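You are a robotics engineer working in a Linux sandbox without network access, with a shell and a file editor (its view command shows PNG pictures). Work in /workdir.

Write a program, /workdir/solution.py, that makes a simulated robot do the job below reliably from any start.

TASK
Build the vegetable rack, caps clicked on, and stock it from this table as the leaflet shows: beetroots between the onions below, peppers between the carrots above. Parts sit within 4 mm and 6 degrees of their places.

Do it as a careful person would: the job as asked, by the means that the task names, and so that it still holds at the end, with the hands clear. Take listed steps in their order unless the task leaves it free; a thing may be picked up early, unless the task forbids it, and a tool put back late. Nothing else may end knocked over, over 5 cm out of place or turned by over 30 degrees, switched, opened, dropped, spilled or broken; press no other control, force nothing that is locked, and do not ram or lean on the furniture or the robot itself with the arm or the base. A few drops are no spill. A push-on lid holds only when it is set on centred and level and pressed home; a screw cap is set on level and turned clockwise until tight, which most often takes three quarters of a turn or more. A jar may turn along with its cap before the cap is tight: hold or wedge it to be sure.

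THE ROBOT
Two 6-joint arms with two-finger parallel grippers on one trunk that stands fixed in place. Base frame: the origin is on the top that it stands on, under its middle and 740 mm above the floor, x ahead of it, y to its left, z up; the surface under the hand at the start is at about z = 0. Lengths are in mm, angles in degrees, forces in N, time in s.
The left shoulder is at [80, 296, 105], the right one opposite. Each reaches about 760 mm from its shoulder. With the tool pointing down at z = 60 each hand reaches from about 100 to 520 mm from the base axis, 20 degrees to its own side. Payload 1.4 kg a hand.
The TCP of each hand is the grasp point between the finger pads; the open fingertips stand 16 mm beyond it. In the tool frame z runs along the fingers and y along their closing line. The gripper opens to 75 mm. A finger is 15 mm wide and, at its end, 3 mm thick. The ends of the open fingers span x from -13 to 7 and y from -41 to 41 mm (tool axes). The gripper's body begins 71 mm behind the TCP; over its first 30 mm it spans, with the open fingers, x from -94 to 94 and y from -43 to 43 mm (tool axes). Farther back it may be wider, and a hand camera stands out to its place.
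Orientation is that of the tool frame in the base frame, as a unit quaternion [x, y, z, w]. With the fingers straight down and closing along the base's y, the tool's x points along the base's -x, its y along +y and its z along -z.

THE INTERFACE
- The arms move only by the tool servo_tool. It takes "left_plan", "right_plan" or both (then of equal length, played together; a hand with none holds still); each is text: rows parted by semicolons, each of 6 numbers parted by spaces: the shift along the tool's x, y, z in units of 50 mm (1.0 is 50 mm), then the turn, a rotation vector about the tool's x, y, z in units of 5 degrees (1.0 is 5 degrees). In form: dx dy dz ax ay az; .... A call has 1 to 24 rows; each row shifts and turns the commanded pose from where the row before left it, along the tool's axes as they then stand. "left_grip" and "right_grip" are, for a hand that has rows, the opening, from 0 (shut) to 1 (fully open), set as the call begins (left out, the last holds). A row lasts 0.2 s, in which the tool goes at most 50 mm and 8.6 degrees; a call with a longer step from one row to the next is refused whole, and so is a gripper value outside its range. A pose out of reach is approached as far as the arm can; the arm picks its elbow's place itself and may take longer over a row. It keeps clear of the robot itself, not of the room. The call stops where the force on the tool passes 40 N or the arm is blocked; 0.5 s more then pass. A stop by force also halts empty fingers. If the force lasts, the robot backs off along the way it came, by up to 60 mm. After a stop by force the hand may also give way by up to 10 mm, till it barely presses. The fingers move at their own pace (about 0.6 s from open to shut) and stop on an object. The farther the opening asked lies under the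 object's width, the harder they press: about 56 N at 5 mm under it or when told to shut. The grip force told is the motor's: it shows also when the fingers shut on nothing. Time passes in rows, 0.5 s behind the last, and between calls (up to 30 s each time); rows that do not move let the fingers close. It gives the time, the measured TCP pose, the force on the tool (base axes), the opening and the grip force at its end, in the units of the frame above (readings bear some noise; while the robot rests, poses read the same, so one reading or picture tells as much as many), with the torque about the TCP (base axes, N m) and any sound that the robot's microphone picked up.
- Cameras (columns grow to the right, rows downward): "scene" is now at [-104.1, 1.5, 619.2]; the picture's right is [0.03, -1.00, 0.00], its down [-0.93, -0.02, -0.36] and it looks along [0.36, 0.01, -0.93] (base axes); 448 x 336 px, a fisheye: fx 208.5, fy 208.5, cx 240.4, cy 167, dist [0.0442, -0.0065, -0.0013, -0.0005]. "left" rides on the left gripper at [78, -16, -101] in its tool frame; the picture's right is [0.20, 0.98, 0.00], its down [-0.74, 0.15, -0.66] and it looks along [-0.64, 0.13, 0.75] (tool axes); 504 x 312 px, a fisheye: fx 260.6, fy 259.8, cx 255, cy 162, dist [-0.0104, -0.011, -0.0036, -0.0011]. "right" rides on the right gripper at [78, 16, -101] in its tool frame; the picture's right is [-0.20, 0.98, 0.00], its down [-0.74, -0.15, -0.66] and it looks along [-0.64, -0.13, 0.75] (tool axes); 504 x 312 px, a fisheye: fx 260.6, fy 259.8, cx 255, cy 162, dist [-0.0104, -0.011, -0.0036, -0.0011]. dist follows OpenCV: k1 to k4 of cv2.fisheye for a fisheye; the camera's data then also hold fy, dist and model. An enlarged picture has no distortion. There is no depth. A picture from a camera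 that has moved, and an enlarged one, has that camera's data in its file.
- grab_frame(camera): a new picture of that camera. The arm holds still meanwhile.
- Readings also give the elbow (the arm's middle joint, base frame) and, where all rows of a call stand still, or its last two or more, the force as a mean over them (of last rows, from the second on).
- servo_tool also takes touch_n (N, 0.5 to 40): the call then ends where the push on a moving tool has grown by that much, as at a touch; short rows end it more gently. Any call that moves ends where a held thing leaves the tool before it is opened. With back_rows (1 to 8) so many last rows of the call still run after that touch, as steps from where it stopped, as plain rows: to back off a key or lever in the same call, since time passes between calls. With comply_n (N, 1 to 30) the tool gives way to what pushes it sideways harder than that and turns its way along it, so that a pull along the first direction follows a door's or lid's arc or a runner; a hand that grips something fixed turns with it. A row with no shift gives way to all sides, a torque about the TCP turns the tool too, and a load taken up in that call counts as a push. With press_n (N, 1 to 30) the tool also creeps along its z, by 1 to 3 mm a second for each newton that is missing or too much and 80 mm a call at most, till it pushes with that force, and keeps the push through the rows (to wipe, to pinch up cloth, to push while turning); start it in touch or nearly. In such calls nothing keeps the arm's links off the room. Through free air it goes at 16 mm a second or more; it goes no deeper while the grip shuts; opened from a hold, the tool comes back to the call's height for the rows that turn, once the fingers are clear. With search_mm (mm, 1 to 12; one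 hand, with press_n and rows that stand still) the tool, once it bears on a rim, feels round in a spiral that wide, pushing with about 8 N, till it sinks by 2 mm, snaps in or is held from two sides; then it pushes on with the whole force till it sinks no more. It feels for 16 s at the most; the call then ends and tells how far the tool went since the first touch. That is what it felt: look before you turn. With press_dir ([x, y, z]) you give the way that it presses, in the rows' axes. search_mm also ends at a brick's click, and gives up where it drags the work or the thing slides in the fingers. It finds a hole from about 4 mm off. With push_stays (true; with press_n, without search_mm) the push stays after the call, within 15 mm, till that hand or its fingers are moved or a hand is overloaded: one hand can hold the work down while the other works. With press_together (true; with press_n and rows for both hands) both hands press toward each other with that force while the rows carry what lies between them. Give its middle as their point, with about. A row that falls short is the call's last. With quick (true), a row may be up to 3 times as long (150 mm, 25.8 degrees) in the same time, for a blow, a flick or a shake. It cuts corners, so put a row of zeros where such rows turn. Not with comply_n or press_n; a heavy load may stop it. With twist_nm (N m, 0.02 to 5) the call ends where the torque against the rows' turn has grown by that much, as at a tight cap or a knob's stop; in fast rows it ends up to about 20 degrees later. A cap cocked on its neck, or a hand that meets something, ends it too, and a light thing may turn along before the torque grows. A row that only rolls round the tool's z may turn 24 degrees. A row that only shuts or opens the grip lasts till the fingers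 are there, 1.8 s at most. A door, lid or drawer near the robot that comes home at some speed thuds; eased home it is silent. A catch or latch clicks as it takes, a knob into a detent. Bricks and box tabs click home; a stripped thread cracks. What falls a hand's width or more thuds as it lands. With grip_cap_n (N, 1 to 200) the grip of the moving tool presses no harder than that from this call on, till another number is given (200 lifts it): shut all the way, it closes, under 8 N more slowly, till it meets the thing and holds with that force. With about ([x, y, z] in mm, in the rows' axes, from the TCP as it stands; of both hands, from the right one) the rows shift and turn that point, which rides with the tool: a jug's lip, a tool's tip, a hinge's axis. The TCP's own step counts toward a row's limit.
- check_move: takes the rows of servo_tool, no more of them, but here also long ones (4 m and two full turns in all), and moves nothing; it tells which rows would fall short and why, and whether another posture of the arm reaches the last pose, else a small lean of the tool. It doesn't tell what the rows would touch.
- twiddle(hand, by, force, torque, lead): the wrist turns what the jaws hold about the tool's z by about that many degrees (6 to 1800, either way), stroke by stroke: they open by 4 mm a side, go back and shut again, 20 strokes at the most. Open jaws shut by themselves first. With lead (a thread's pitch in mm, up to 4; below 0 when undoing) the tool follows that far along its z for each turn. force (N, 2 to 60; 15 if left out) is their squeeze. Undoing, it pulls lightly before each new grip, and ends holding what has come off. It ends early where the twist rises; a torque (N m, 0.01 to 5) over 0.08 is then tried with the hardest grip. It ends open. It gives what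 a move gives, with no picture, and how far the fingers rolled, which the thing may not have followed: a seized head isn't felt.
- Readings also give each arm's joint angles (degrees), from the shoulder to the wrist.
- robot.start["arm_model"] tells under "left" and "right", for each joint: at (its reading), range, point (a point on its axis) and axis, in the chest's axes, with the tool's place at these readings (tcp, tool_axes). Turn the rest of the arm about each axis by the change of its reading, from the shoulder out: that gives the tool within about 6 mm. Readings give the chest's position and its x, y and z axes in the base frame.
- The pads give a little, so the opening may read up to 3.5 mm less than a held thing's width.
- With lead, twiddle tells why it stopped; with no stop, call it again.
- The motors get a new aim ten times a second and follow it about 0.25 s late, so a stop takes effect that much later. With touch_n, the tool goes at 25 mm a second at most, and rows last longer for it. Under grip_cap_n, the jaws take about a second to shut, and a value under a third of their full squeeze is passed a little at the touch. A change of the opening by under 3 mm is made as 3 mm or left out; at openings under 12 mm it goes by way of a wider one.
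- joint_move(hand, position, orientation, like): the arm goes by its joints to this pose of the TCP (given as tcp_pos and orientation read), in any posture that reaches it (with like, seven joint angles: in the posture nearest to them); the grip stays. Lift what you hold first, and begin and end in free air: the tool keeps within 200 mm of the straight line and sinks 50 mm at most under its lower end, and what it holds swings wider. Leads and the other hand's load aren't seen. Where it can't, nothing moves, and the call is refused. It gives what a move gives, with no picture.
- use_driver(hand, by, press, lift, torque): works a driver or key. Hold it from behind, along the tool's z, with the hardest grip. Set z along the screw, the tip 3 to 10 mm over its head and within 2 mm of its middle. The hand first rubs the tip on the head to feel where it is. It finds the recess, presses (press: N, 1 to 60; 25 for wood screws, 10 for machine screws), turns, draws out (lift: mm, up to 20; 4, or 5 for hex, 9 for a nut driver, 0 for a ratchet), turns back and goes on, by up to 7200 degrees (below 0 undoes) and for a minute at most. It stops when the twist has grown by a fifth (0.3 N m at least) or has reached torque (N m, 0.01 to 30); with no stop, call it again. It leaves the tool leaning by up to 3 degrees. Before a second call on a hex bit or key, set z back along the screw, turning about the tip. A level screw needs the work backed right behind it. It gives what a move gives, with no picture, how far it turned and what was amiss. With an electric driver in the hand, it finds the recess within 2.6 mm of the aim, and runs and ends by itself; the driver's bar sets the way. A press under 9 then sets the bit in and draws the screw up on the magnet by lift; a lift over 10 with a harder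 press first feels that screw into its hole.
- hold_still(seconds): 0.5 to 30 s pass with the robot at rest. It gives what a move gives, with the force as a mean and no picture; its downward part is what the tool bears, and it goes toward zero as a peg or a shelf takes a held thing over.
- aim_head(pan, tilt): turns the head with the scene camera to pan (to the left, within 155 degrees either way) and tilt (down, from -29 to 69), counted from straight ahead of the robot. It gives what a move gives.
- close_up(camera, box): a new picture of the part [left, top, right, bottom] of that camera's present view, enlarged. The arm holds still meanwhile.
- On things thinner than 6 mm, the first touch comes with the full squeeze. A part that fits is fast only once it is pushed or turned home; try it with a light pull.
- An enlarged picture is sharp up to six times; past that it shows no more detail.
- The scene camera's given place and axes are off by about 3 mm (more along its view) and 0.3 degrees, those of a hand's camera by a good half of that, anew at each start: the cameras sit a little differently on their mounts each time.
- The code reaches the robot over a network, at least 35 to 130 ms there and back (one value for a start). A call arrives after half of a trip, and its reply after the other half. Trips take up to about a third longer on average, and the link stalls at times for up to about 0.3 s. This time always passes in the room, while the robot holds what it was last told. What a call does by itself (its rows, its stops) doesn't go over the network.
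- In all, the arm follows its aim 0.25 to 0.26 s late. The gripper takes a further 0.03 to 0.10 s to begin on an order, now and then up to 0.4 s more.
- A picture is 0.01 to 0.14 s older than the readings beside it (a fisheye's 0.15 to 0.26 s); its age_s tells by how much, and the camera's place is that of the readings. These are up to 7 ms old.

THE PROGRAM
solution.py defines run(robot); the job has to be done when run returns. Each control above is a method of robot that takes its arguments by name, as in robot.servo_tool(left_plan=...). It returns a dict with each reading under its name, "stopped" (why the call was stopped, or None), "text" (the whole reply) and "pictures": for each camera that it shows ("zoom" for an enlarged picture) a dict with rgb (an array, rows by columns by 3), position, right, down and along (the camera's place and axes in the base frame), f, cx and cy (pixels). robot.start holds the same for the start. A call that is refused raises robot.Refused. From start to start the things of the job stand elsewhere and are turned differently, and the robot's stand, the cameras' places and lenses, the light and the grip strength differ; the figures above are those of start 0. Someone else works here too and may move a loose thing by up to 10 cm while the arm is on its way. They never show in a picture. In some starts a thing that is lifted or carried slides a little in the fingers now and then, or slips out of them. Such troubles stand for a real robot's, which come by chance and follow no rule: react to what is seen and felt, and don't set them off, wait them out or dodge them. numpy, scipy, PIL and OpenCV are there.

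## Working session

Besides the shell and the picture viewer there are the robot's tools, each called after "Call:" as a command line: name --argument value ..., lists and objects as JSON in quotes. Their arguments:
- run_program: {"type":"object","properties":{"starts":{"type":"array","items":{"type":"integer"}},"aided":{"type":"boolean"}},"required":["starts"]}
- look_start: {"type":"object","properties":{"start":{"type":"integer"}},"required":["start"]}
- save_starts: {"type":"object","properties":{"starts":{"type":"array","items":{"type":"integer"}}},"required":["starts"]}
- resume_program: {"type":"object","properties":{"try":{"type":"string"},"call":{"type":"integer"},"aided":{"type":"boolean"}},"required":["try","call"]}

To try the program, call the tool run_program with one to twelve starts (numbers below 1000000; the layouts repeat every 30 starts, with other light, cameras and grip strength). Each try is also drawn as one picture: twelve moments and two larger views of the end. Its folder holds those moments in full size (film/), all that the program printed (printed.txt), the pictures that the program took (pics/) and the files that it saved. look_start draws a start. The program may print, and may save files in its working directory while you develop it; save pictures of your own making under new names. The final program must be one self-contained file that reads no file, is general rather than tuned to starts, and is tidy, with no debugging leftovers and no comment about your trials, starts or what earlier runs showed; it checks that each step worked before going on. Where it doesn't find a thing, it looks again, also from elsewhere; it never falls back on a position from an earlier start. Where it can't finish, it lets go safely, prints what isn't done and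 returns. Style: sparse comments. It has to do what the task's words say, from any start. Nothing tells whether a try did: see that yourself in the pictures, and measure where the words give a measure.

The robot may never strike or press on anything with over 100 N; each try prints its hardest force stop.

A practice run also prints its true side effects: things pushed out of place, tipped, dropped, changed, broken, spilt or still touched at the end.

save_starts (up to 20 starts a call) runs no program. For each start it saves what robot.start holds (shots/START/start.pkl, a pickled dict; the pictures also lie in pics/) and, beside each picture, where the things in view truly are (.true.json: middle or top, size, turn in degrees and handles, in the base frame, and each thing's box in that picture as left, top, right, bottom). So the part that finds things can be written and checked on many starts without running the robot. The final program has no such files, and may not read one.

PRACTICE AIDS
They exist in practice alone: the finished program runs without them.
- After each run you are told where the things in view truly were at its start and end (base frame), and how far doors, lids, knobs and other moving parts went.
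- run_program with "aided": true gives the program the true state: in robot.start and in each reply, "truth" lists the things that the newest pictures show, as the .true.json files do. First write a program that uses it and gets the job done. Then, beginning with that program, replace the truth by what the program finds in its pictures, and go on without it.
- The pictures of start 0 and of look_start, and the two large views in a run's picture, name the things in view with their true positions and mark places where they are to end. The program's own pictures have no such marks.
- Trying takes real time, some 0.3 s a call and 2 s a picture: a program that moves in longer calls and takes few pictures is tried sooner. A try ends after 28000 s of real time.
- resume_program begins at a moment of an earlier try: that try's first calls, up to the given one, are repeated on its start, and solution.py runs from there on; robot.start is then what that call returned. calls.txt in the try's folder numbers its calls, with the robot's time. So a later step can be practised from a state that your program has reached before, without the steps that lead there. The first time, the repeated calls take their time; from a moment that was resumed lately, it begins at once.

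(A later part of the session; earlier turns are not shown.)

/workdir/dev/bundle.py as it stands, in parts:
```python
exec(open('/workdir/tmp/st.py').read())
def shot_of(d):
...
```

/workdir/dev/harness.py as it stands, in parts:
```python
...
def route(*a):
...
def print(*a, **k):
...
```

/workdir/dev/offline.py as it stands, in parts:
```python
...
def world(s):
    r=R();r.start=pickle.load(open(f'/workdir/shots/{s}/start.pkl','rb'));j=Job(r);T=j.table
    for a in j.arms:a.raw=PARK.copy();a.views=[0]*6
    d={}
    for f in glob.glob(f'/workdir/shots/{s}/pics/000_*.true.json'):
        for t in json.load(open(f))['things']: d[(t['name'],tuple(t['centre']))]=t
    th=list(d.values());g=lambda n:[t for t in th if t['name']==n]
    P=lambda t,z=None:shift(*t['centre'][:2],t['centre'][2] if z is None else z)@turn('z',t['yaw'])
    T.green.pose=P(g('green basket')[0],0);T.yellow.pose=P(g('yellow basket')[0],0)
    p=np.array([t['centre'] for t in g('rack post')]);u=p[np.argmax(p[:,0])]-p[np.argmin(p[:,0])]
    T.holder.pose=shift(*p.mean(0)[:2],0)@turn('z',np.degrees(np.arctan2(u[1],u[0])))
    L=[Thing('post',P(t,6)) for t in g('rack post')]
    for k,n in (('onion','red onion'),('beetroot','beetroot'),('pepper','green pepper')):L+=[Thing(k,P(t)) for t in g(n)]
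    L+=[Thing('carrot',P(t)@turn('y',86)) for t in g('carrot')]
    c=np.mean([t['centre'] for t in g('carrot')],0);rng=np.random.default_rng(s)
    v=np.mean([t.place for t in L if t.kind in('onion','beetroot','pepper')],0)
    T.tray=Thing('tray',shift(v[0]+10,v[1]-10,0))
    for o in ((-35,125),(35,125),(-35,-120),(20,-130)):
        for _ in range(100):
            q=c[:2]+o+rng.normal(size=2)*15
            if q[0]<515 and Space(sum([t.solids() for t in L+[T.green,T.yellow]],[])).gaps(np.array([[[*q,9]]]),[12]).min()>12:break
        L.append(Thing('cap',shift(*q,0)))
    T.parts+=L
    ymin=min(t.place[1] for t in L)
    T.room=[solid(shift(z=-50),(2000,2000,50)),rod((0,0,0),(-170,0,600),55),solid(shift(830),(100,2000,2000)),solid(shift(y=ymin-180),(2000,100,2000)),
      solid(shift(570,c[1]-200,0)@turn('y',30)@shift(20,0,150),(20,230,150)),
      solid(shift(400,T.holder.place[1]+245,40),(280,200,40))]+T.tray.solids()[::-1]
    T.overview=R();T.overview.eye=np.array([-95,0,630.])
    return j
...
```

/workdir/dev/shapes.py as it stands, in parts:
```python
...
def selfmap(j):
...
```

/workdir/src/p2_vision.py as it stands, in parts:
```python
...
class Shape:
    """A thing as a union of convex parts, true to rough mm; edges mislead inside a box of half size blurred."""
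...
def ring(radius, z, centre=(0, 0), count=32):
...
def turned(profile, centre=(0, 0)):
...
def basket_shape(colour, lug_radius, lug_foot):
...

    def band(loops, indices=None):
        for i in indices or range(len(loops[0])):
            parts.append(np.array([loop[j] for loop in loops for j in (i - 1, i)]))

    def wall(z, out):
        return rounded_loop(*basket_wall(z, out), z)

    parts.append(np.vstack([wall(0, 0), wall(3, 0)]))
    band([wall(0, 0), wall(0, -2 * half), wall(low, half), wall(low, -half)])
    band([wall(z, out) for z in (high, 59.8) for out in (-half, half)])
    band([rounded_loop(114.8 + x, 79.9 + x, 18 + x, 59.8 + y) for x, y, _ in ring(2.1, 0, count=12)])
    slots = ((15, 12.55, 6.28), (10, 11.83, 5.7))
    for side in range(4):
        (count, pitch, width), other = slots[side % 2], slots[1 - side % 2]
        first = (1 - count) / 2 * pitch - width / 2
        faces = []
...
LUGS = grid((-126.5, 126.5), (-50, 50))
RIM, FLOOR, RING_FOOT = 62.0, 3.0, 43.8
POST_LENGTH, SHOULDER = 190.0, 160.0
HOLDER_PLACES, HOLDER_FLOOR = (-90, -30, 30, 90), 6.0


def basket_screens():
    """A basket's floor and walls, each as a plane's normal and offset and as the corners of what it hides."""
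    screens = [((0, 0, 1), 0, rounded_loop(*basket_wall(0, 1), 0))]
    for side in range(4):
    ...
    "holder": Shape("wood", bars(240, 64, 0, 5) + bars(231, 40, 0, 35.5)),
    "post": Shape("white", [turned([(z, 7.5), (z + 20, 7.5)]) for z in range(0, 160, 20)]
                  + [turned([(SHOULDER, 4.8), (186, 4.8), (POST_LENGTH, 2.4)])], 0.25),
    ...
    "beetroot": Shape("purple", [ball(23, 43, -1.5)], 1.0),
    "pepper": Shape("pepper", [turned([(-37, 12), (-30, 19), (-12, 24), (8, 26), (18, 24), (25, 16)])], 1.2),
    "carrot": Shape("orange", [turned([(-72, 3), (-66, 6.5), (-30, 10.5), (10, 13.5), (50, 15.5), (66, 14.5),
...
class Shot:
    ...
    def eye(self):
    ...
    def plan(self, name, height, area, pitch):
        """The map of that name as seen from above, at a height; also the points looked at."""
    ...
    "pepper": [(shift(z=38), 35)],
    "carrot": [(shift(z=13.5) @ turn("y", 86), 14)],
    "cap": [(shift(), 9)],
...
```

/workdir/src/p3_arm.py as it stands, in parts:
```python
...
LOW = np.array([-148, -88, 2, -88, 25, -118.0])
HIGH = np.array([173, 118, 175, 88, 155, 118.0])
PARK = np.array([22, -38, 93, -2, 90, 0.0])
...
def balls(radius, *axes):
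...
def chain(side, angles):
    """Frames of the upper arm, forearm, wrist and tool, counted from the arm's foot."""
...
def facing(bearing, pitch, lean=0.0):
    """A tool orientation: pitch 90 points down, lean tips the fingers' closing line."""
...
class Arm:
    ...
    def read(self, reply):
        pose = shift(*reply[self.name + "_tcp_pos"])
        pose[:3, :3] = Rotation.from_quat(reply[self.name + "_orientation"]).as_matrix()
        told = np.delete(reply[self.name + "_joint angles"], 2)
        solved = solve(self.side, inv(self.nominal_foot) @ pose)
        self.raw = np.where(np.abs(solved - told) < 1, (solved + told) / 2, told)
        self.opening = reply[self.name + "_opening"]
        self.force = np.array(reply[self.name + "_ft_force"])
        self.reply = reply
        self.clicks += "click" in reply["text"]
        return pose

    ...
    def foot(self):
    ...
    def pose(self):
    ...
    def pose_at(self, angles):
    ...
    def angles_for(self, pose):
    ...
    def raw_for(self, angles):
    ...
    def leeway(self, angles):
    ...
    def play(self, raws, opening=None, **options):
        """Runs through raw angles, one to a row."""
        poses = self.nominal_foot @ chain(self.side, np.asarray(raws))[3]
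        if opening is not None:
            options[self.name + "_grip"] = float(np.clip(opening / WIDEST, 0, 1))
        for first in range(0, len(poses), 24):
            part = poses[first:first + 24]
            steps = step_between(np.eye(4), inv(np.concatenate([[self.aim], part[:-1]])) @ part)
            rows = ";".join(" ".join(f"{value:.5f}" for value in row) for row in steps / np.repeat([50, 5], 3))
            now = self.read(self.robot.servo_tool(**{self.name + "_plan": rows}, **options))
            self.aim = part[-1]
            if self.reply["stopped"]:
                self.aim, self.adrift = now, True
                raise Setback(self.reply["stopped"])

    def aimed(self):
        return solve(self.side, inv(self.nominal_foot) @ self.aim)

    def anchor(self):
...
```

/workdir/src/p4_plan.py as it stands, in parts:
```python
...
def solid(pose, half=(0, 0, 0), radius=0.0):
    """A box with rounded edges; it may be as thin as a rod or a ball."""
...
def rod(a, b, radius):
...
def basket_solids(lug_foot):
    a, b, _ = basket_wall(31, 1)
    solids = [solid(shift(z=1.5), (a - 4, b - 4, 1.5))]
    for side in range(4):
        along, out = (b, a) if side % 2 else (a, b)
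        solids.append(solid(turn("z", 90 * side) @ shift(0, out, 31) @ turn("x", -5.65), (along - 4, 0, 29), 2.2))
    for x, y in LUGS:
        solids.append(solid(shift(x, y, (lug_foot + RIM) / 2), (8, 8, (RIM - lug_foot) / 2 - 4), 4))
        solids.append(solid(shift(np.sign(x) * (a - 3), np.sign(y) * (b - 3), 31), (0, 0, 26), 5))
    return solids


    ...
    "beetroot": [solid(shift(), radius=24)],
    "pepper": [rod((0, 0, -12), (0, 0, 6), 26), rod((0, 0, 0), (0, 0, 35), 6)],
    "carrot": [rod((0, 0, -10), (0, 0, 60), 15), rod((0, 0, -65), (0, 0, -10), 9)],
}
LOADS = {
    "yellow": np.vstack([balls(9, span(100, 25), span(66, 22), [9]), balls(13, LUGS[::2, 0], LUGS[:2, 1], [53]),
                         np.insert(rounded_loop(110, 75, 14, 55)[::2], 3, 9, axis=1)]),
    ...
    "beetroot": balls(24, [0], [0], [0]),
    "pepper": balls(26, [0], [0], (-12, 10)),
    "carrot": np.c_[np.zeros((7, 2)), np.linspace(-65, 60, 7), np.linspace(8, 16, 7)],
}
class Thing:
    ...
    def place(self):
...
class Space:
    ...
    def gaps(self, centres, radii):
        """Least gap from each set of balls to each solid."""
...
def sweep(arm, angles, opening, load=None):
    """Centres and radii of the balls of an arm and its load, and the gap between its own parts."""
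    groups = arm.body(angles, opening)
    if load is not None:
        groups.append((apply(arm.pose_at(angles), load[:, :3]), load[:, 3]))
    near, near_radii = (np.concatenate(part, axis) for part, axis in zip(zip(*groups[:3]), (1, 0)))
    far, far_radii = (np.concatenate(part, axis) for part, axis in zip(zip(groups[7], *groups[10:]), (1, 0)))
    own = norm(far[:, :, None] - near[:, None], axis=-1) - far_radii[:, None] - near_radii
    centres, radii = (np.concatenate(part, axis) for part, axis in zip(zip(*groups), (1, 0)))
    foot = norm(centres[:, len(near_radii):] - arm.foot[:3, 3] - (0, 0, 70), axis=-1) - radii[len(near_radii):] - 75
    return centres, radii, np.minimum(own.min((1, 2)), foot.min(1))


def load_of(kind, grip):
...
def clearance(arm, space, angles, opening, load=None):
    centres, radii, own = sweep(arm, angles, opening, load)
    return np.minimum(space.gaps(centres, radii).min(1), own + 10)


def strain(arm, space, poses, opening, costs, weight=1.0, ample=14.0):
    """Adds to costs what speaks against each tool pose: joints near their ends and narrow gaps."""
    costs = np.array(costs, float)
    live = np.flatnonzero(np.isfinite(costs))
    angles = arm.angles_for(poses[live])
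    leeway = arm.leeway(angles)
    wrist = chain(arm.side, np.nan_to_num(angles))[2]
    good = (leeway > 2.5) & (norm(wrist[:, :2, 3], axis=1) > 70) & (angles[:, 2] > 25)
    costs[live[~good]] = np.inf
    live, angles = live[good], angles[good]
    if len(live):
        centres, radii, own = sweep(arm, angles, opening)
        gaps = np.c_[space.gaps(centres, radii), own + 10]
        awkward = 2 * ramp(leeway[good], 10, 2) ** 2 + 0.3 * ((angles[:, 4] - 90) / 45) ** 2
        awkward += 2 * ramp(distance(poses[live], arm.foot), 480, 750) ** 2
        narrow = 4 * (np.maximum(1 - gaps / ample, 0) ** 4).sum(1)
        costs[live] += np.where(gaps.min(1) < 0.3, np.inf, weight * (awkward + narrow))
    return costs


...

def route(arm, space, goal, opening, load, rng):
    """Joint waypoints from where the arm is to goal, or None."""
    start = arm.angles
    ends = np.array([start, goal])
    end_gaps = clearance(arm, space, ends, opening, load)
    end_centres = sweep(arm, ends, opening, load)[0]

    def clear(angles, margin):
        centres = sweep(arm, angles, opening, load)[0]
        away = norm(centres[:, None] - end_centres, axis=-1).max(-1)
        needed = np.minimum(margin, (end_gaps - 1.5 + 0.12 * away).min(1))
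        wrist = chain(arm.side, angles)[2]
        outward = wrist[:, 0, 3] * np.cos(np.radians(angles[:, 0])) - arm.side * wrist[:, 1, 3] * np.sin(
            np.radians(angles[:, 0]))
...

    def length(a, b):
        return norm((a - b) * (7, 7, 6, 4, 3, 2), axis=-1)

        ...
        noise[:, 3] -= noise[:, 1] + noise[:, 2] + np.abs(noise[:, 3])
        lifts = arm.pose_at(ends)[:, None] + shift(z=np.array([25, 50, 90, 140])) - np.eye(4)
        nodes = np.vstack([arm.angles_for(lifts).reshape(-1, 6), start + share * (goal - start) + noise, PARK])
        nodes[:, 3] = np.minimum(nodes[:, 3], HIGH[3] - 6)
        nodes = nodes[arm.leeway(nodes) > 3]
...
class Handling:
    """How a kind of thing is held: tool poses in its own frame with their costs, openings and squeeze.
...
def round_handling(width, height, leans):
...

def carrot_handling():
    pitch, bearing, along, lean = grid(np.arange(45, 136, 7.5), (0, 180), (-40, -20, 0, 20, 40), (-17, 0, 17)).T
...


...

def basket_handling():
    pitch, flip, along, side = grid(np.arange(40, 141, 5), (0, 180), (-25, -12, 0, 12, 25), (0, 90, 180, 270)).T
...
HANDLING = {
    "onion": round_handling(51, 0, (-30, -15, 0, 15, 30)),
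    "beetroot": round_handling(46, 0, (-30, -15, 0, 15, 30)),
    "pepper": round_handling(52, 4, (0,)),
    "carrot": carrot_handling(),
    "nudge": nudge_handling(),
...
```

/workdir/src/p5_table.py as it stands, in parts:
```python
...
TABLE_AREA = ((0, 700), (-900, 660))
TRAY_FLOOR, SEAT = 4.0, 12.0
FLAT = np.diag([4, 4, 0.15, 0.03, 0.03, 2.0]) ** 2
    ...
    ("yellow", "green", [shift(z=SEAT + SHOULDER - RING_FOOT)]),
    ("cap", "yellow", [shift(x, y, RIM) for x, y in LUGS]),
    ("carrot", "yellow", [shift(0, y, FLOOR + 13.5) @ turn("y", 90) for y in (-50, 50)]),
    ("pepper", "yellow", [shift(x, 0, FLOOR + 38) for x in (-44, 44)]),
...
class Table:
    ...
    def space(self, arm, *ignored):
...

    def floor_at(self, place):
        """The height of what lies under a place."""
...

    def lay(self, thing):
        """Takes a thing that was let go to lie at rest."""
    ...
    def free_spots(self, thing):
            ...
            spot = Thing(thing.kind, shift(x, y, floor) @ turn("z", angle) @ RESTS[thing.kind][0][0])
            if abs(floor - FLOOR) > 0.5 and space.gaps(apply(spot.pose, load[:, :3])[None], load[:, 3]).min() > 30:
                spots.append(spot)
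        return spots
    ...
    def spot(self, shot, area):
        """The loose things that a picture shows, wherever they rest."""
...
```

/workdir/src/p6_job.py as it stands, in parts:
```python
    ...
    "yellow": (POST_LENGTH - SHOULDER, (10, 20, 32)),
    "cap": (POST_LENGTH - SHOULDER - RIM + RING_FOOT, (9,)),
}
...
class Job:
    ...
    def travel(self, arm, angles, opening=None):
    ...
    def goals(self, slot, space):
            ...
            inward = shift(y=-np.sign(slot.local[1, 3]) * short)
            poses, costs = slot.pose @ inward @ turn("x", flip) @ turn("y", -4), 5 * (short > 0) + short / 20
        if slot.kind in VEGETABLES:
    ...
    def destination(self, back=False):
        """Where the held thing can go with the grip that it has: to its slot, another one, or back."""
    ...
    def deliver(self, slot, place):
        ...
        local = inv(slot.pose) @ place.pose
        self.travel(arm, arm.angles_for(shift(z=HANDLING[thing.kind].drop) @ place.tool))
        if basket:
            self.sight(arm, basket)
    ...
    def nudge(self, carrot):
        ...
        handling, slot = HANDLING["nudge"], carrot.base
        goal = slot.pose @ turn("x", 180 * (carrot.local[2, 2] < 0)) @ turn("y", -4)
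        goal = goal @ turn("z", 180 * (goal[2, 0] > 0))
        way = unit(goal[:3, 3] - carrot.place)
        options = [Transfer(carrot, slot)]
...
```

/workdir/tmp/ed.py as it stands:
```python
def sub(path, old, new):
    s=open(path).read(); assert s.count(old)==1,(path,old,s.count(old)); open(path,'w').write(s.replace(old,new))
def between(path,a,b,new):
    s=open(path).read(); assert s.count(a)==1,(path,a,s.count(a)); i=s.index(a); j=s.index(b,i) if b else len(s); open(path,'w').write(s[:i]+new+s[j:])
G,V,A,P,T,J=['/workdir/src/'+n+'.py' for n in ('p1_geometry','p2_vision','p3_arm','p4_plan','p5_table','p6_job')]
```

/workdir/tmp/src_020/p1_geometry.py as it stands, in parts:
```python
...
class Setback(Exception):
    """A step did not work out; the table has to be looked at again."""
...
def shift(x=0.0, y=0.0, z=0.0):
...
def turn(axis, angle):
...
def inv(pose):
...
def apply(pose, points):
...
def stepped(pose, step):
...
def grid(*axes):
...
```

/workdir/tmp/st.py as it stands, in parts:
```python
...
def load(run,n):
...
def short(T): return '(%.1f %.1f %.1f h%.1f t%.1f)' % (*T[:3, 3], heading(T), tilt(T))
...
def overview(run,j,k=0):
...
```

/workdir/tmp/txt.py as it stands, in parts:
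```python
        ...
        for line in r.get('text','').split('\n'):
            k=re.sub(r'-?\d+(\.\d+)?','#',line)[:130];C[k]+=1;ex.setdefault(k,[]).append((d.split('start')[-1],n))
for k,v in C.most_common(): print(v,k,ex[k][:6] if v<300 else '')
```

```bash
cd /workdir && cp -r src src_bak_1300 && python3 - <<'E'
exec(open('tmp/ed.py').read())
# shapes
sub(V,'parts.append(np.vstack([wall(0, 0), wall(3, 0)]))','parts.append(np.vstack([wall(0, 0), wall(FLOOR, 0)]))')
sub(V,'RIM, FLOOR, RING_FOOT = 62.0, 3.0, 43.8\nPOST_LENGTH, SHOULDER = 190.0, 160.0','RIM, FLOOR, RING_FOOT = 62.0, 4.0, 43.8\nPOST_LENGTH, SHOULDER = 190.0, 158.5')
sub(V,'''HOLDER_PLACES, HOLDER_FLOOR = (-90, -30, 30, 90), 6.0
''','''HOLDER_PLACES, HOLDER_FLOOR = (-90, -30, 30, 90), 6.0
# A carrot's sections: place along it, the middle's offsets downward and sideways, radius.
CARROT = np.array([(-74.4, 5.7, 0.1, 2.8), (-68, 5.0, 0.1, 6.9), (-50, 3.3, -1.0, 10), (-25, 0.7, -2.5, 11.7),
                   (0, -0.5, -2.6, 13.7), (25, -1.5, -1.8, 14.5), (45, -1.9, -0.7, 14.8), (60, -1.5, 0.2, 14.1),
                   (68, -2.0, 0.7, 12.6), (73, -2.8, 0.1, 8.3)])
''')
sub(V,'''[turned([(z, 7.5), (z + 20, 7.5)]) for z in range(0, 160, 20)]''','''[turned([(z, 7.5), (z + SHOULDER / 8, 7.5)]) for z in np.arange(8) * SHOULDER / 8]''')
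between(V,'    "pepper": Shape("pepper"','}\n\n\n# ---','''    "pepper": Shape("pepper", [turned([(-36, 11.6), (-34, 16), (-26, 20.7), (-14, 25), (0, 26.7), (10, 25),
                                       (17, 20.6), (19.5, 15.3)])], 0.8),
    "carrot": Shape("orange", [np.vstack([ring(radius, z, (x, y)) for z, x, y, radius in CARROT[first:last]])
                               for first, last in ((0, 3), (2, 4), (3, 5), (4, 6), (5, 10))], 0.5),
''')
sub(V,'(shift(z=13.5) @ turn("y", 86), 14)','(shift(z=14) @ turn("y", 90), 14)')
# arm
sub(A,'self.clicks += "click" in reply["text"]','self.clicks += "snap" in reply["text"] or "click" in reply["text"]')
sub(A,'''        poses = self.nominal_foot @ chain(self.side, np.asarray(raws))[3]
''','''        poses = self.nominal_foot @ chain(self.side, np.clip(raws, LOW, HIGH))[3]
''')
sub(A,'''                raise Setback(self.reply["stopped"])
''','''                raise Setback(self.reply["stopped"])
            if "out of reach" in self.reply["text"]:
                self.adrift = True
                raise Setback("the arm fell short")
''')
# plan
sub(P,'solids = [solid(shift(z=1.5), (a - 4, b - 4, 1.5))]','solids = [solid(shift(z=FLOOR / 2), (a - 4, b - 4, FLOOR / 2))]')
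sub(P,'''    "pepper": [rod((0, 0, -12), (0, 0, 6), 26), rod((0, 0, 0), (0, 0, 35), 6)],
    "carrot": [rod((0, 0, -10), (0, 0, 60), 15), rod((0, 0, -65), (0, 0, -10), 9)],''','''    "pepper": [rod((0, 0, -10), (0, 0, -2), 26.5), rod((0, 0, 0), (0, 0, 33), 6)],
    "carrot": [rod((-0.5, -2.5, 0), (-2, 0, 60), 14.6), rod((4.5, -0.5, -65), (0, -3, -10), 10.5)],''')
sub(P,'''    "pepper": balls(26, [0], [0], (-12, 10)),
    "carrot": np.c_[np.zeros((7, 2)), np.linspace(-65, 60, 7), np.linspace(8, 16, 7)],''','''    "pepper": balls(26, [0], [0], (-11, 0)),
    "carrot": CARROT[1:8, [1, 2, 0, 3]] + (0, 0, 0, 1),''')
between(P,'def carrot_handling():','def basket_handling','''def on_carrot(along, half=8):
    """A level frame in a carrot, halfway between two of its sections."""
    a, b = (np.array([np.interp(along + end, CARROT[:, 0], CARROT[:, k]) for k in (1, 2)]) for end in (-half, half))
    return shift(*(a + b) / 2, along) @ turn("x", np.degrees(a[1] - b[1]) / (2 * half)) @ turn("y", -90)


def carrot_handling():
    pitch, bearing, along, lean = grid(np.arange(45, 136, 7.5), (0, 180), (-40, -20, 0, 20, 40), (-17, 0, 17)).T
    grips = on_carrot(along) @ shift(z=1) @ turn("x", lean) @ facing(bearing, pitch) @ shift(1, 0, -10)
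    return Handling(grips, ((pitch - 85) / 35) ** 2 + ((along - 15) / 50) ** 2, 26, 46, 34, 22, 45, 45, (0,))


def nudge_handling():
    """The straight edges of both fingers against a carrot's side, their tips just off the floor."""
    pitch, side = grid(np.arange(50, 91, 5), (-1, 1)).T
    depth = 16 - (9.5 + 13.5 * np.cos(np.radians(pitch))) / np.sin(np.radians(pitch))
    grips = on_carrot(12, 35) @ facing(-92.4 * side, pitch) @ shift(-20.4, 0, -depth)
    return Handling(grips, ((pitch - 85) / 35) ** 2, 68, 68, 68, 0, 60, 60, (0,))


''')
sub(P,'"pepper": round_handling(52, 4, (0,)),','"pepper": round_handling(52, -2, (0,)),')
sub(T,'FLOOR + 13.5','FLOOR + 14')
sub(T,'[shift(x, y, RIM) for x, y in LUGS]','[shift(x, y, RIM + CAP_GAP) for x, y in LUGS]')
sub(T,'TRAY_FLOOR, SEAT = 4.0, 12.0','SEAT, CAP_GAP = 12.0, 1.5')
sub(J,'POST_LENGTH - SHOULDER - RIM + RING_FOOT, (9,)','POST_LENGTH - SHOULDER - RIM + RING_FOOT - CAP_GAP, (9,)')
sub(J,' @ turn("x", flip) @ turn("y", -4), 5',' @ turn("x", flip), 5')
sub(J,'''        goal = slot.pose @ turn("x", 180 * (carrot.local[2, 2] < 0)) @ turn("y", -4)
        goal = goal @ turn("z", 180 * (goal[2, 0] > 0))
''','''        goal = slot.pose @ turn("x", 180 * (carrot.local[2, 2] < 0))
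''')
between(T,'    def floor_at(self, place):','    def lay(','''    def support(self, place):
        """The basket or tray that lies under a place, if any."""
        for thing, half in ((self.yellow, (110, 75)), (self.green, (110, 75)), (self.tray, (150, 125))):
            if thing and thing.place[2] < place[2] and (abs(apply(inv(thing.pose), [place])[0, :2]) < half).all():
                return thing
        return None

    def floor_at(self, place):
        support = self.support(place)
        return support.place[2] + FLOOR if support else 0.0

''')
sub(T,'''            if abs(floor - FLOOR) > 0.5 and space.gaps(apply(spot.pose, load[:, :3])[None], load[:, 3]).min() > 30:
''','''            free = space.gaps(apply(spot.pose, load[:, :3])[None], load[:, 3]).min() > 30
            if free and self.support((x, y, 10)) in (None, self.tray):
''')
E
sed -i "s/turn('y',86)/turn('y',90)/" dev/offline.py
python3 - <<'E'
import pickle,re
exec(open('/workdir/tmp/st.py').read())
M=pickle.load(open('/workdir/runs/022_start0/selfmap.pkl','rb'))
print(len(M)); 
import collections
print(collections.Counter(re.sub(r'-?\d+(\.\d+)?','#',t)[:150] for s,a,t in M).most_common(8))
E
```

```text
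520
[('every row is in reach', 169), ('right hand would fall short: row # (row #: joint # at its end (# is at the shoulder); short by # mm and # degrees; no clear posture reaches the last p', 69), ('left hand would fall short: row # (row #: joint # at its end (# is at the shoulder); short by # mm and # degrees; no clear posture reaches the last po', 59), ('left hand would fall short: row # (row #: joint # at its end (# is at the shoulder); short by # mm and # degrees; another posture of the arm reaches t', 52), ('right hand would fall short: row # (row #: joint # at its end (# is at the shoulder); short by # mm and # degrees; another posture of the arm reaches ', 45), ("left hand would fall short: row # (row #: the arm would meet the robot's body; short by # mm and # degrees; no clear posture reaches the last pose fro", 36), ("right hand would fall short: row # (row #: the arm would meet the robot's body; short by # mm and # degrees; no clear posture reaches the last pose fr", 29), ("left hand would fall short: row # (row #: the arm can't take that pose from this posture; short by # mm and # degrees; no clear posture reaches the la", 15)]
```

```bash
cd /workdir && python3 - <<'E'
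exec(open('tmp/ed.py').read())
sub(P,'round_handling(52, -2, (0,))','round_handling(52, 2, (0,))')
sub(P,'return centres, radii, np.minimum(own.min((1, 2)), foot.min(1))','return centres, radii, 3 * np.minimum(own.min((1, 2)) - 8, foot.min(1) - 12)')
sub(P,'space.gaps(centres, radii).min(1), own + 10)','space.gaps(centres, radii).min(1), own)')
sub(P,'np.c_[space.gaps(centres, radii), own + 10]','np.c_[space.gaps(centres, radii), own]')
E
for s in 5 9 25; do grep -n -B6 'no free way' runs/021_start$s/log.txt | grep -E 'SNAP|route|SETB' | head -8; done; grep 'TAKE.*yellow' runs/021*/log.txt
```

```text
336-[252 418s] SNAP 252
337-[252 418s]    route left None 8.9s
338:[252 418s] SETBACK no free way
342-[271 436s] SNAP 271
343-[271 436s]    route left None 10.7s
344:[271 436s] SETBACK no free way
434-[315 491s] SNAP 315
435-[315 491s]    route left None 8.9s
436:[315 491s] SETBACK no free way
562-[395 643s] SNAP 395
564-[395 643s]    route right None 4.4s
565:[395 643s] SETBACK no free way
runs/021_start18/log.txt:[260 405s] TAKE left yellow (337.4 357.8 -0.1 h-0.0 t0.0) -> (179.2 63.9 128.4 h-72.7 t0.0) slot cost 0.6 0.9 pitch 64 64 [-32   1 122  39  73 -28] [ 42  -5  99  68  72 -26]
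runs/021_start2/log.txt:[435 695s] TAKE right yellow (324.6 -86.3 -0.2 h176.8 t0.1) -> (256.1 -344.9 128.3 h93.1 t0.0) slot cost 2.4 4.3 pitch 55 55 [ 21  30  86  54  56 -61] [-52 -13 106  70  60 -48]
runs/021_start23/log.txt:[451 657s] TAKE right yellow (250.9 197.4 0.1 h179.8 t0.0) -> (208.3 -5.6 128.5 h-173.5 t0.0) slot cost 1.0 1.2 pitch 64 64 [ 72  33  79  55 112  71] [ 64 -13 104  71 108  55]
runs/021_start25/log.txt:[304 468s] TAKE left yellow (414.4 309.9 -0.1 h176.4 t0.0) -> (213.9 -30.5 128.1 h13.0 t0.1) slot cost 2.0 2.2 pitch 60 60 [  7  -9 131  55 120  94] [ 43  17  75  65  69 -27]
runs/021_start4/log.txt:[233 345s] TAKE right yellow (258.3 -78.9 0.0 h-0.0 t0.0) -> (266.8 -334.0 128.3 h-98.2 t0.0) slot cost 1.8 4.3 pitch 60 60 [ 67 -23 143  31  83 -22] [ 29 -17 109  67 111  32]
runs/021_start5/log.txt:[244 399s] TAKE left yellow (412.7 314.0 -0.0 h169.7 t0.0) -> (233.9 39.8 128.3 h96.3 t0.0) slot cost 0.9 1.3 pitch 60 60 [-20  10 113  33  71 -24] [ 39   8  85  69  65 -39]
runs/021_start9/log.txt:[263 416s] TAKE left yellow (411.9 245.1 -0.0 h178.6 t0.0) -> (232.2 -19.2 128.5 h96.9 t0.0) slot cost 0.8 1.2 pitch 60 60 [ -8   5 120  27  81  -5] [ 45  17  74  68  67 -32]
```

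```bash
cd /workdir && cat > tmp/rt.py <<'E'
exec(open('/workdir/tmp/st.py').read())
import time
for run,n in (('021_start5',252),('021_start9',271),('021_start25',315)):
    j=load(run,n); arm=j.plan.arm
    slot,place=j.destination()
    goal=arm.angles_for(shift(z=HANDLING['yellow'].drop)@place.tool)
    sp=j.table.space(arm); load_=load_of('yellow',arm.grip)
    for nm,a in (('start',arm.angles),('goal',goal)):
        c,r,own=sweep(arm,a[None],arm.opening,load_)
        g=sp.gaps(c,r)[0]; k=g.argsort()[:3]
        nb=len(load_)
        gl=sp.gaps(c[:,-nb:],r[-nb:])[0]
        print(run,nm,a,'own',own,'gaps',g[k],k,'load',gl.min())
    for seed in range(3):
        t=time.time(); w=route(arm,sp,goal,arm.opening,load_,np.random.default_rng(seed)); print(None if w is None else len(w),round(time.time()-t,1))
E
OMP_NUM_THREADS=1 python3 tmp/rt.py
```

```text
Traceback (most recent call last):
  File "/workdir/tmp/rt.py", line 5, in <module>
    slot,place=j.destination()
               ~~~~~~~~~~~~~^^
  File "<string>", line 364, in destination
  File "<string>", line 87, in space
  File "<string>", line 160, in eye
AttributeError: 'Shot' object has no attribute 'pose'
```

```bash
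cd /workdir && sed -i "s/j=load(run,n); arm/j=load(run,n); overview(run,j,1); arm/" tmp/rt.py && OMP_NUM_THREADS=1 python3 tmp/rt.py
```

```text
021_start5 start [-19.5   8.  105.8  42.7  71.3 -24. ] own [326.4] gaps [38.8 54.2 55.8] [ 0 44 24] load 38.777893
021_start5 goal [ 39.   10.9  71.2  79.2  65.1 -38.8] own [188.2] gaps [0.  0.4 5. ] [31 27 29] load 0.020676613
None 9.4
None 8.5
None 9.2
021_start9 start [ -7.5   3.5 112.2  36.6  80.2  -4.5] own [319.8] gaps [38.4 39.2 43.7] [ 0 46 45] load 38.430267
021_start9 goal [ 44.8  20.9  58.9  78.9  67.2 -32.2] own [266.9] gaps [1.6 4.1 5.9] [26 22 24] load 1.630786
3 8.2
3 9.0
None 9.1
021_start25 start [  6.6 -10.9 123.5  64.1 120.1  93.6] own [333.] gaps [39.5 44.9 51.2] [ 0 24 25] load 39.4964
021_start25 goal [ 43.4  20.2  60.8  76.2  69.1 -27.6] own [279.8] gaps [ 5.8  7.  10.1] [31 29 27] load 5.8384085
None 9.7
None 8.8
None 9.4
```

```bash
cd /workdir && python3 - <<'E'
exec(open('tmp/ed.py').read())
sub(P,'balls(13, LUGS[::2, 0], LUGS[:2, 1], [53])','balls(11, LUGS[::2, 0], LUGS[:2, 1], [54])')
sub(P,'''def route(arm''','''def reaching(arm, poses):
    """Joint angles for tool poses, each tipped up about the TCP as far as the wrist needs."""
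    for _ in range(3):
        angles = arm.angles_for(poses)
        excess = np.nan_to_num(np.maximum(arm.raw_for(angles)[..., 3] - HIGH[3] + 5, 0))
        axis = (arm.foot @ chain(arm.side, np.nan_to_num(angles))[2])[..., :3, 1]
        poses = stepped(poses, np.concatenate([0 * axis, -excess[..., None] * axis], -1))
    return arm.angles_for(poses)


def route(arm''')
sub(P,'''    end_gaps = clearance(arm, space, ends, opening, load)
''','''    end_gaps = clearance(arm, space, ends, opening, load)
    end_gaps = np.minimum(end_gaps - 1.5, 0.6 * end_gaps)
''')
sub(P,'(end_gaps - 1.5 + 0.12 * away)','(end_gaps + 0.1 * away)')
sub(P,'''        lifts = arm.pose_at(ends)[:, None] + shift(z=np.array([25, 50, 90, 140])) - np.eye(4)
        nodes = np.vstack([arm.angles_for(lifts).reshape(-1, 6), start + share * (goal - start) + noise, PARK])
''','''        steps = rng.normal(size=(count // 5, 6)) * (0.6, 0.6, 0.3, 0.08, 0.08, 0.08) + np.eye(6)[2]
        steps = np.vstack([np.outer((25, 50, 75, 100, 140), np.eye(6)[2]), steps * rng.uniform(20, 140, (len(steps), 1))])
        lifts = reaching(arm, stepped(arm.pose_at(ends)[:, None], steps)).reshape(-1, 6)
        nodes = np.vstack([lifts, start + share * (goal - start) + noise, PARK])
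''')
sub(J,'''        self.travel(arm, arm.angles_for(shift(z=HANDLING[thing.kind].drop) @ place.tool))
''','''        self.travel(arm, reaching(arm, shift(z=HANDLING[thing.kind].drop) @ place.pose @ inv(arm.grip)))
''')
E
sed -i "s/goal=arm.angles_for(shift(z=HANDLING\['yellow'\].drop)@place.tool)/goal=reaching(arm,shift(z=HANDLING['yellow'].drop)@place.pose@inv(arm.grip))/" tmp/rt.py; OMP_NUM_THREADS=1 python3 tmp/rt.py
```

```text
021_start5 start [-19.5   8.  105.8  42.7  71.3 -24. ] own [332.7] gaps [38.8 54.2 55.8] [ 0 44 24] load 38.777893
021_start5 goal [ 39.1  11.   70.8  79.6  65.2 -38.7] own [190.9] gaps [3.9 5.  8.9] [31 27 26] load 3.9089594
None 10.6
None 9.5
2 8.5
021_start9 start [ -7.5   3.5 112.2  36.6  80.2  -4.5] own [319.8] gaps [38.4 39.2 43.7] [ 0 46 45] load 38.430267
021_start9 goal [ 44.8  21.7  57.8  79.9  67.1 -32.3] own [264.1] gaps [5.5 6.3 8.6] [26 22 24] load 5.4563017
None 9.6
None 10.0
2 10.1
021_start25 start [  6.6 -10.9 123.5  64.1 120.1  93.6] own [333.] gaps [39.5 44.9 51.2] [ 0 24 25] load 39.4964
021_start25 goal [ 43.3  20.5  60.4  76.4  68.8 -27.6] own [278.8] gaps [10.1 10.3 10.5] [29 27 31] load 10.117261
None 10.8
None 10.2
None 10.4
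```

```bash
cd /workdir && cat > tmp/rt2.py <<'E'
exec(open('/workdir/tmp/st.py').read())
for run,n in (('021_start5',252),('021_start25',315)):
    j=load(run,n); overview(run,j,1); arm=j.plan.arm
    slot,place=j.destination()
    sp=j.table.space(arm); load_=load_of('yellow',arm.grip)
    g0=shift(z=HANDLING['yellow'].drop)@place.pose@inv(arm.grip)
    for dz in (0,10,20,30,40,50,75,100,140):
        a=reaching(arm,shift(z=dz)@g0)
        c,r,own=sweep(arm,a[None],arm.opening,load_)
        g=sp.gaps(c,r)[0]; k=g.argsort()[:4]
        print(dz,a,arm.leeway(a),g[k],k,short(arm.pose_at(a)@arm.grip))
    print([(i,t.kind,t.place) for i,t in enumerate(j.table.things) if t.kind=='post'])
E
OMP_NUM_THREADS=1 python3 tmp/rt2.py
```

```text
0 [ 39.1  11.   70.8  79.6  65.2 -38.7] 12.368789519306858 [3.9 5.  8.9 9.1] [31 27 26 29] (233.9 39.8 170.3 h96.3 t0.0)
10 [ 39.   12.   67.   82.3  65.2 -38.8] 9.641120449370831 [10.3 13.  13.2 13.4] [27 29 33 26] (233.9 39.8 180.3 h96.3 t0.0)
20 [ 39.   13.3  62.9  85.2  65.2 -38.8] 6.781354702386764 [10.1 13.  13.2 13.4] [27 29 33 31] (233.9 39.8 190.3 h96.3 t0.0)
30 [ 39.   13.2  60.6  86.2  65.2 -38.8] 5.714536589784316 [10.9 13.4 14.4 15.2] [27 31 29 33] (234.7 39.1 199.1 h96.3 t1.2)
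40 [ 39.   10.9  61.7  84.2  65.2 -38.8] 7.800990242341385 [13.7 13.7 17.9 20.1] [31 27 33 29] (237.1 37.2 206.1 h96.2 t4.5)
50 [ 39.    8.2  63.5  81.5  65.2 -38.8] 10.516099230023016 [16.3 17.6 20.7 29.5] [31 27 33 29] (240.0 35.0 213.0 h95.9 t8.1)
75 [ 38.9  -3.8  76.3  66.4  65.2 -38.9] 25.722219098390497 [19.4 28.8 29.  37.5] [33 31 27 32] (252.3 25.1 228.1 h93.8 t22.5)
100 [ 38.9   nan   nan   nan  65.2 -38.9] -90.0 [nan nan nan nan] [41 49 48 47] (nan nan nan hnan tnan)
140 [ 38.8   nan   nan   nan  65.2 -39. ] -90.0 [nan nan nan nan] [41 49 48 47] (nan nan nan hnan tnan)
[(2, 'post', array([268.8, 170.6,  18.5])), (3, 'post', array([297. , -80.2,  13.4])), (4, 'post', array([197.1, -91.2,  19. ])), (5, 'post', array([170.1, 160.3,  11.3]))]
0 [ 43.3  20.5  60.4  76.4  68.8 -27.6] 11.607151802404118 [10.1 10.3 10.5 13.9] [29 27 31 30] (213.9 -30.5 170.1 h13.0 t0.1)
10 [ 43.2  21.8  56.1  79.5  68.8 -27.6] 8.565112094942833 [10.2 13.3 13.5 14.7] [27 31 29 33] (213.9 -30.5 180.1 h13.0 t0.1)
20 [ 43.2  23.4  51.2  82.8  68.7 -27.6] 5.273467910361205 [11.5 13.3 13.4 15.4] [27 31 29 33] (213.9 -30.5 190.1 h13.0 t0.1)
30 [ 43.2  20.3  53.9  79.7  68.7 -27.6] 8.40145509719153 [13.7 13.9 15.  18.5] [27 29 31 33] (216.1 -32.5 196.5 h13.0 t3.4)
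40 [ 43.2  16.2  58.5  74.9  68.7 -27.6] 13.201057109995872 [14.9 16.3 17.8 25.6] [29 27 31 33] (219.2 -35.3 202.1 h13.2 t7.7)
50 [ 43.2  10.6  65.7  67.6  68.7 -27.7] 20.61837685019715 [13.7 18.3 21.7 28.5] [29 27 31 26] (223.7 -39.4 206.7 h13.6 t13.5)
75 [ 43.1   nan   nan   nan  68.7 -27.7] -90.0 [nan nan nan nan] [41 49 48 47] (nan nan nan hnan tnan)
100 [ 43.1   nan   nan   nan  68.7 -27.7] -90.0 [nan nan nan nan] [41 49 48 47] (nan nan nan hnan tnan)
140 [ 43.    nan   nan   nan  68.7 -27.8] -90.0 [nan nan nan nan] [41 49 48 47] (nan nan nan hnan tnan)
[(2, 'post', array([ 80.5, -10. ,   4.9])), (3, 'post', array([326.2,  47.5,  12.3])), (4, 'post', array([ 101.8, -107.7,   11.8])), (5, 'post', array([349. , -50.4,   7. ]))]
```

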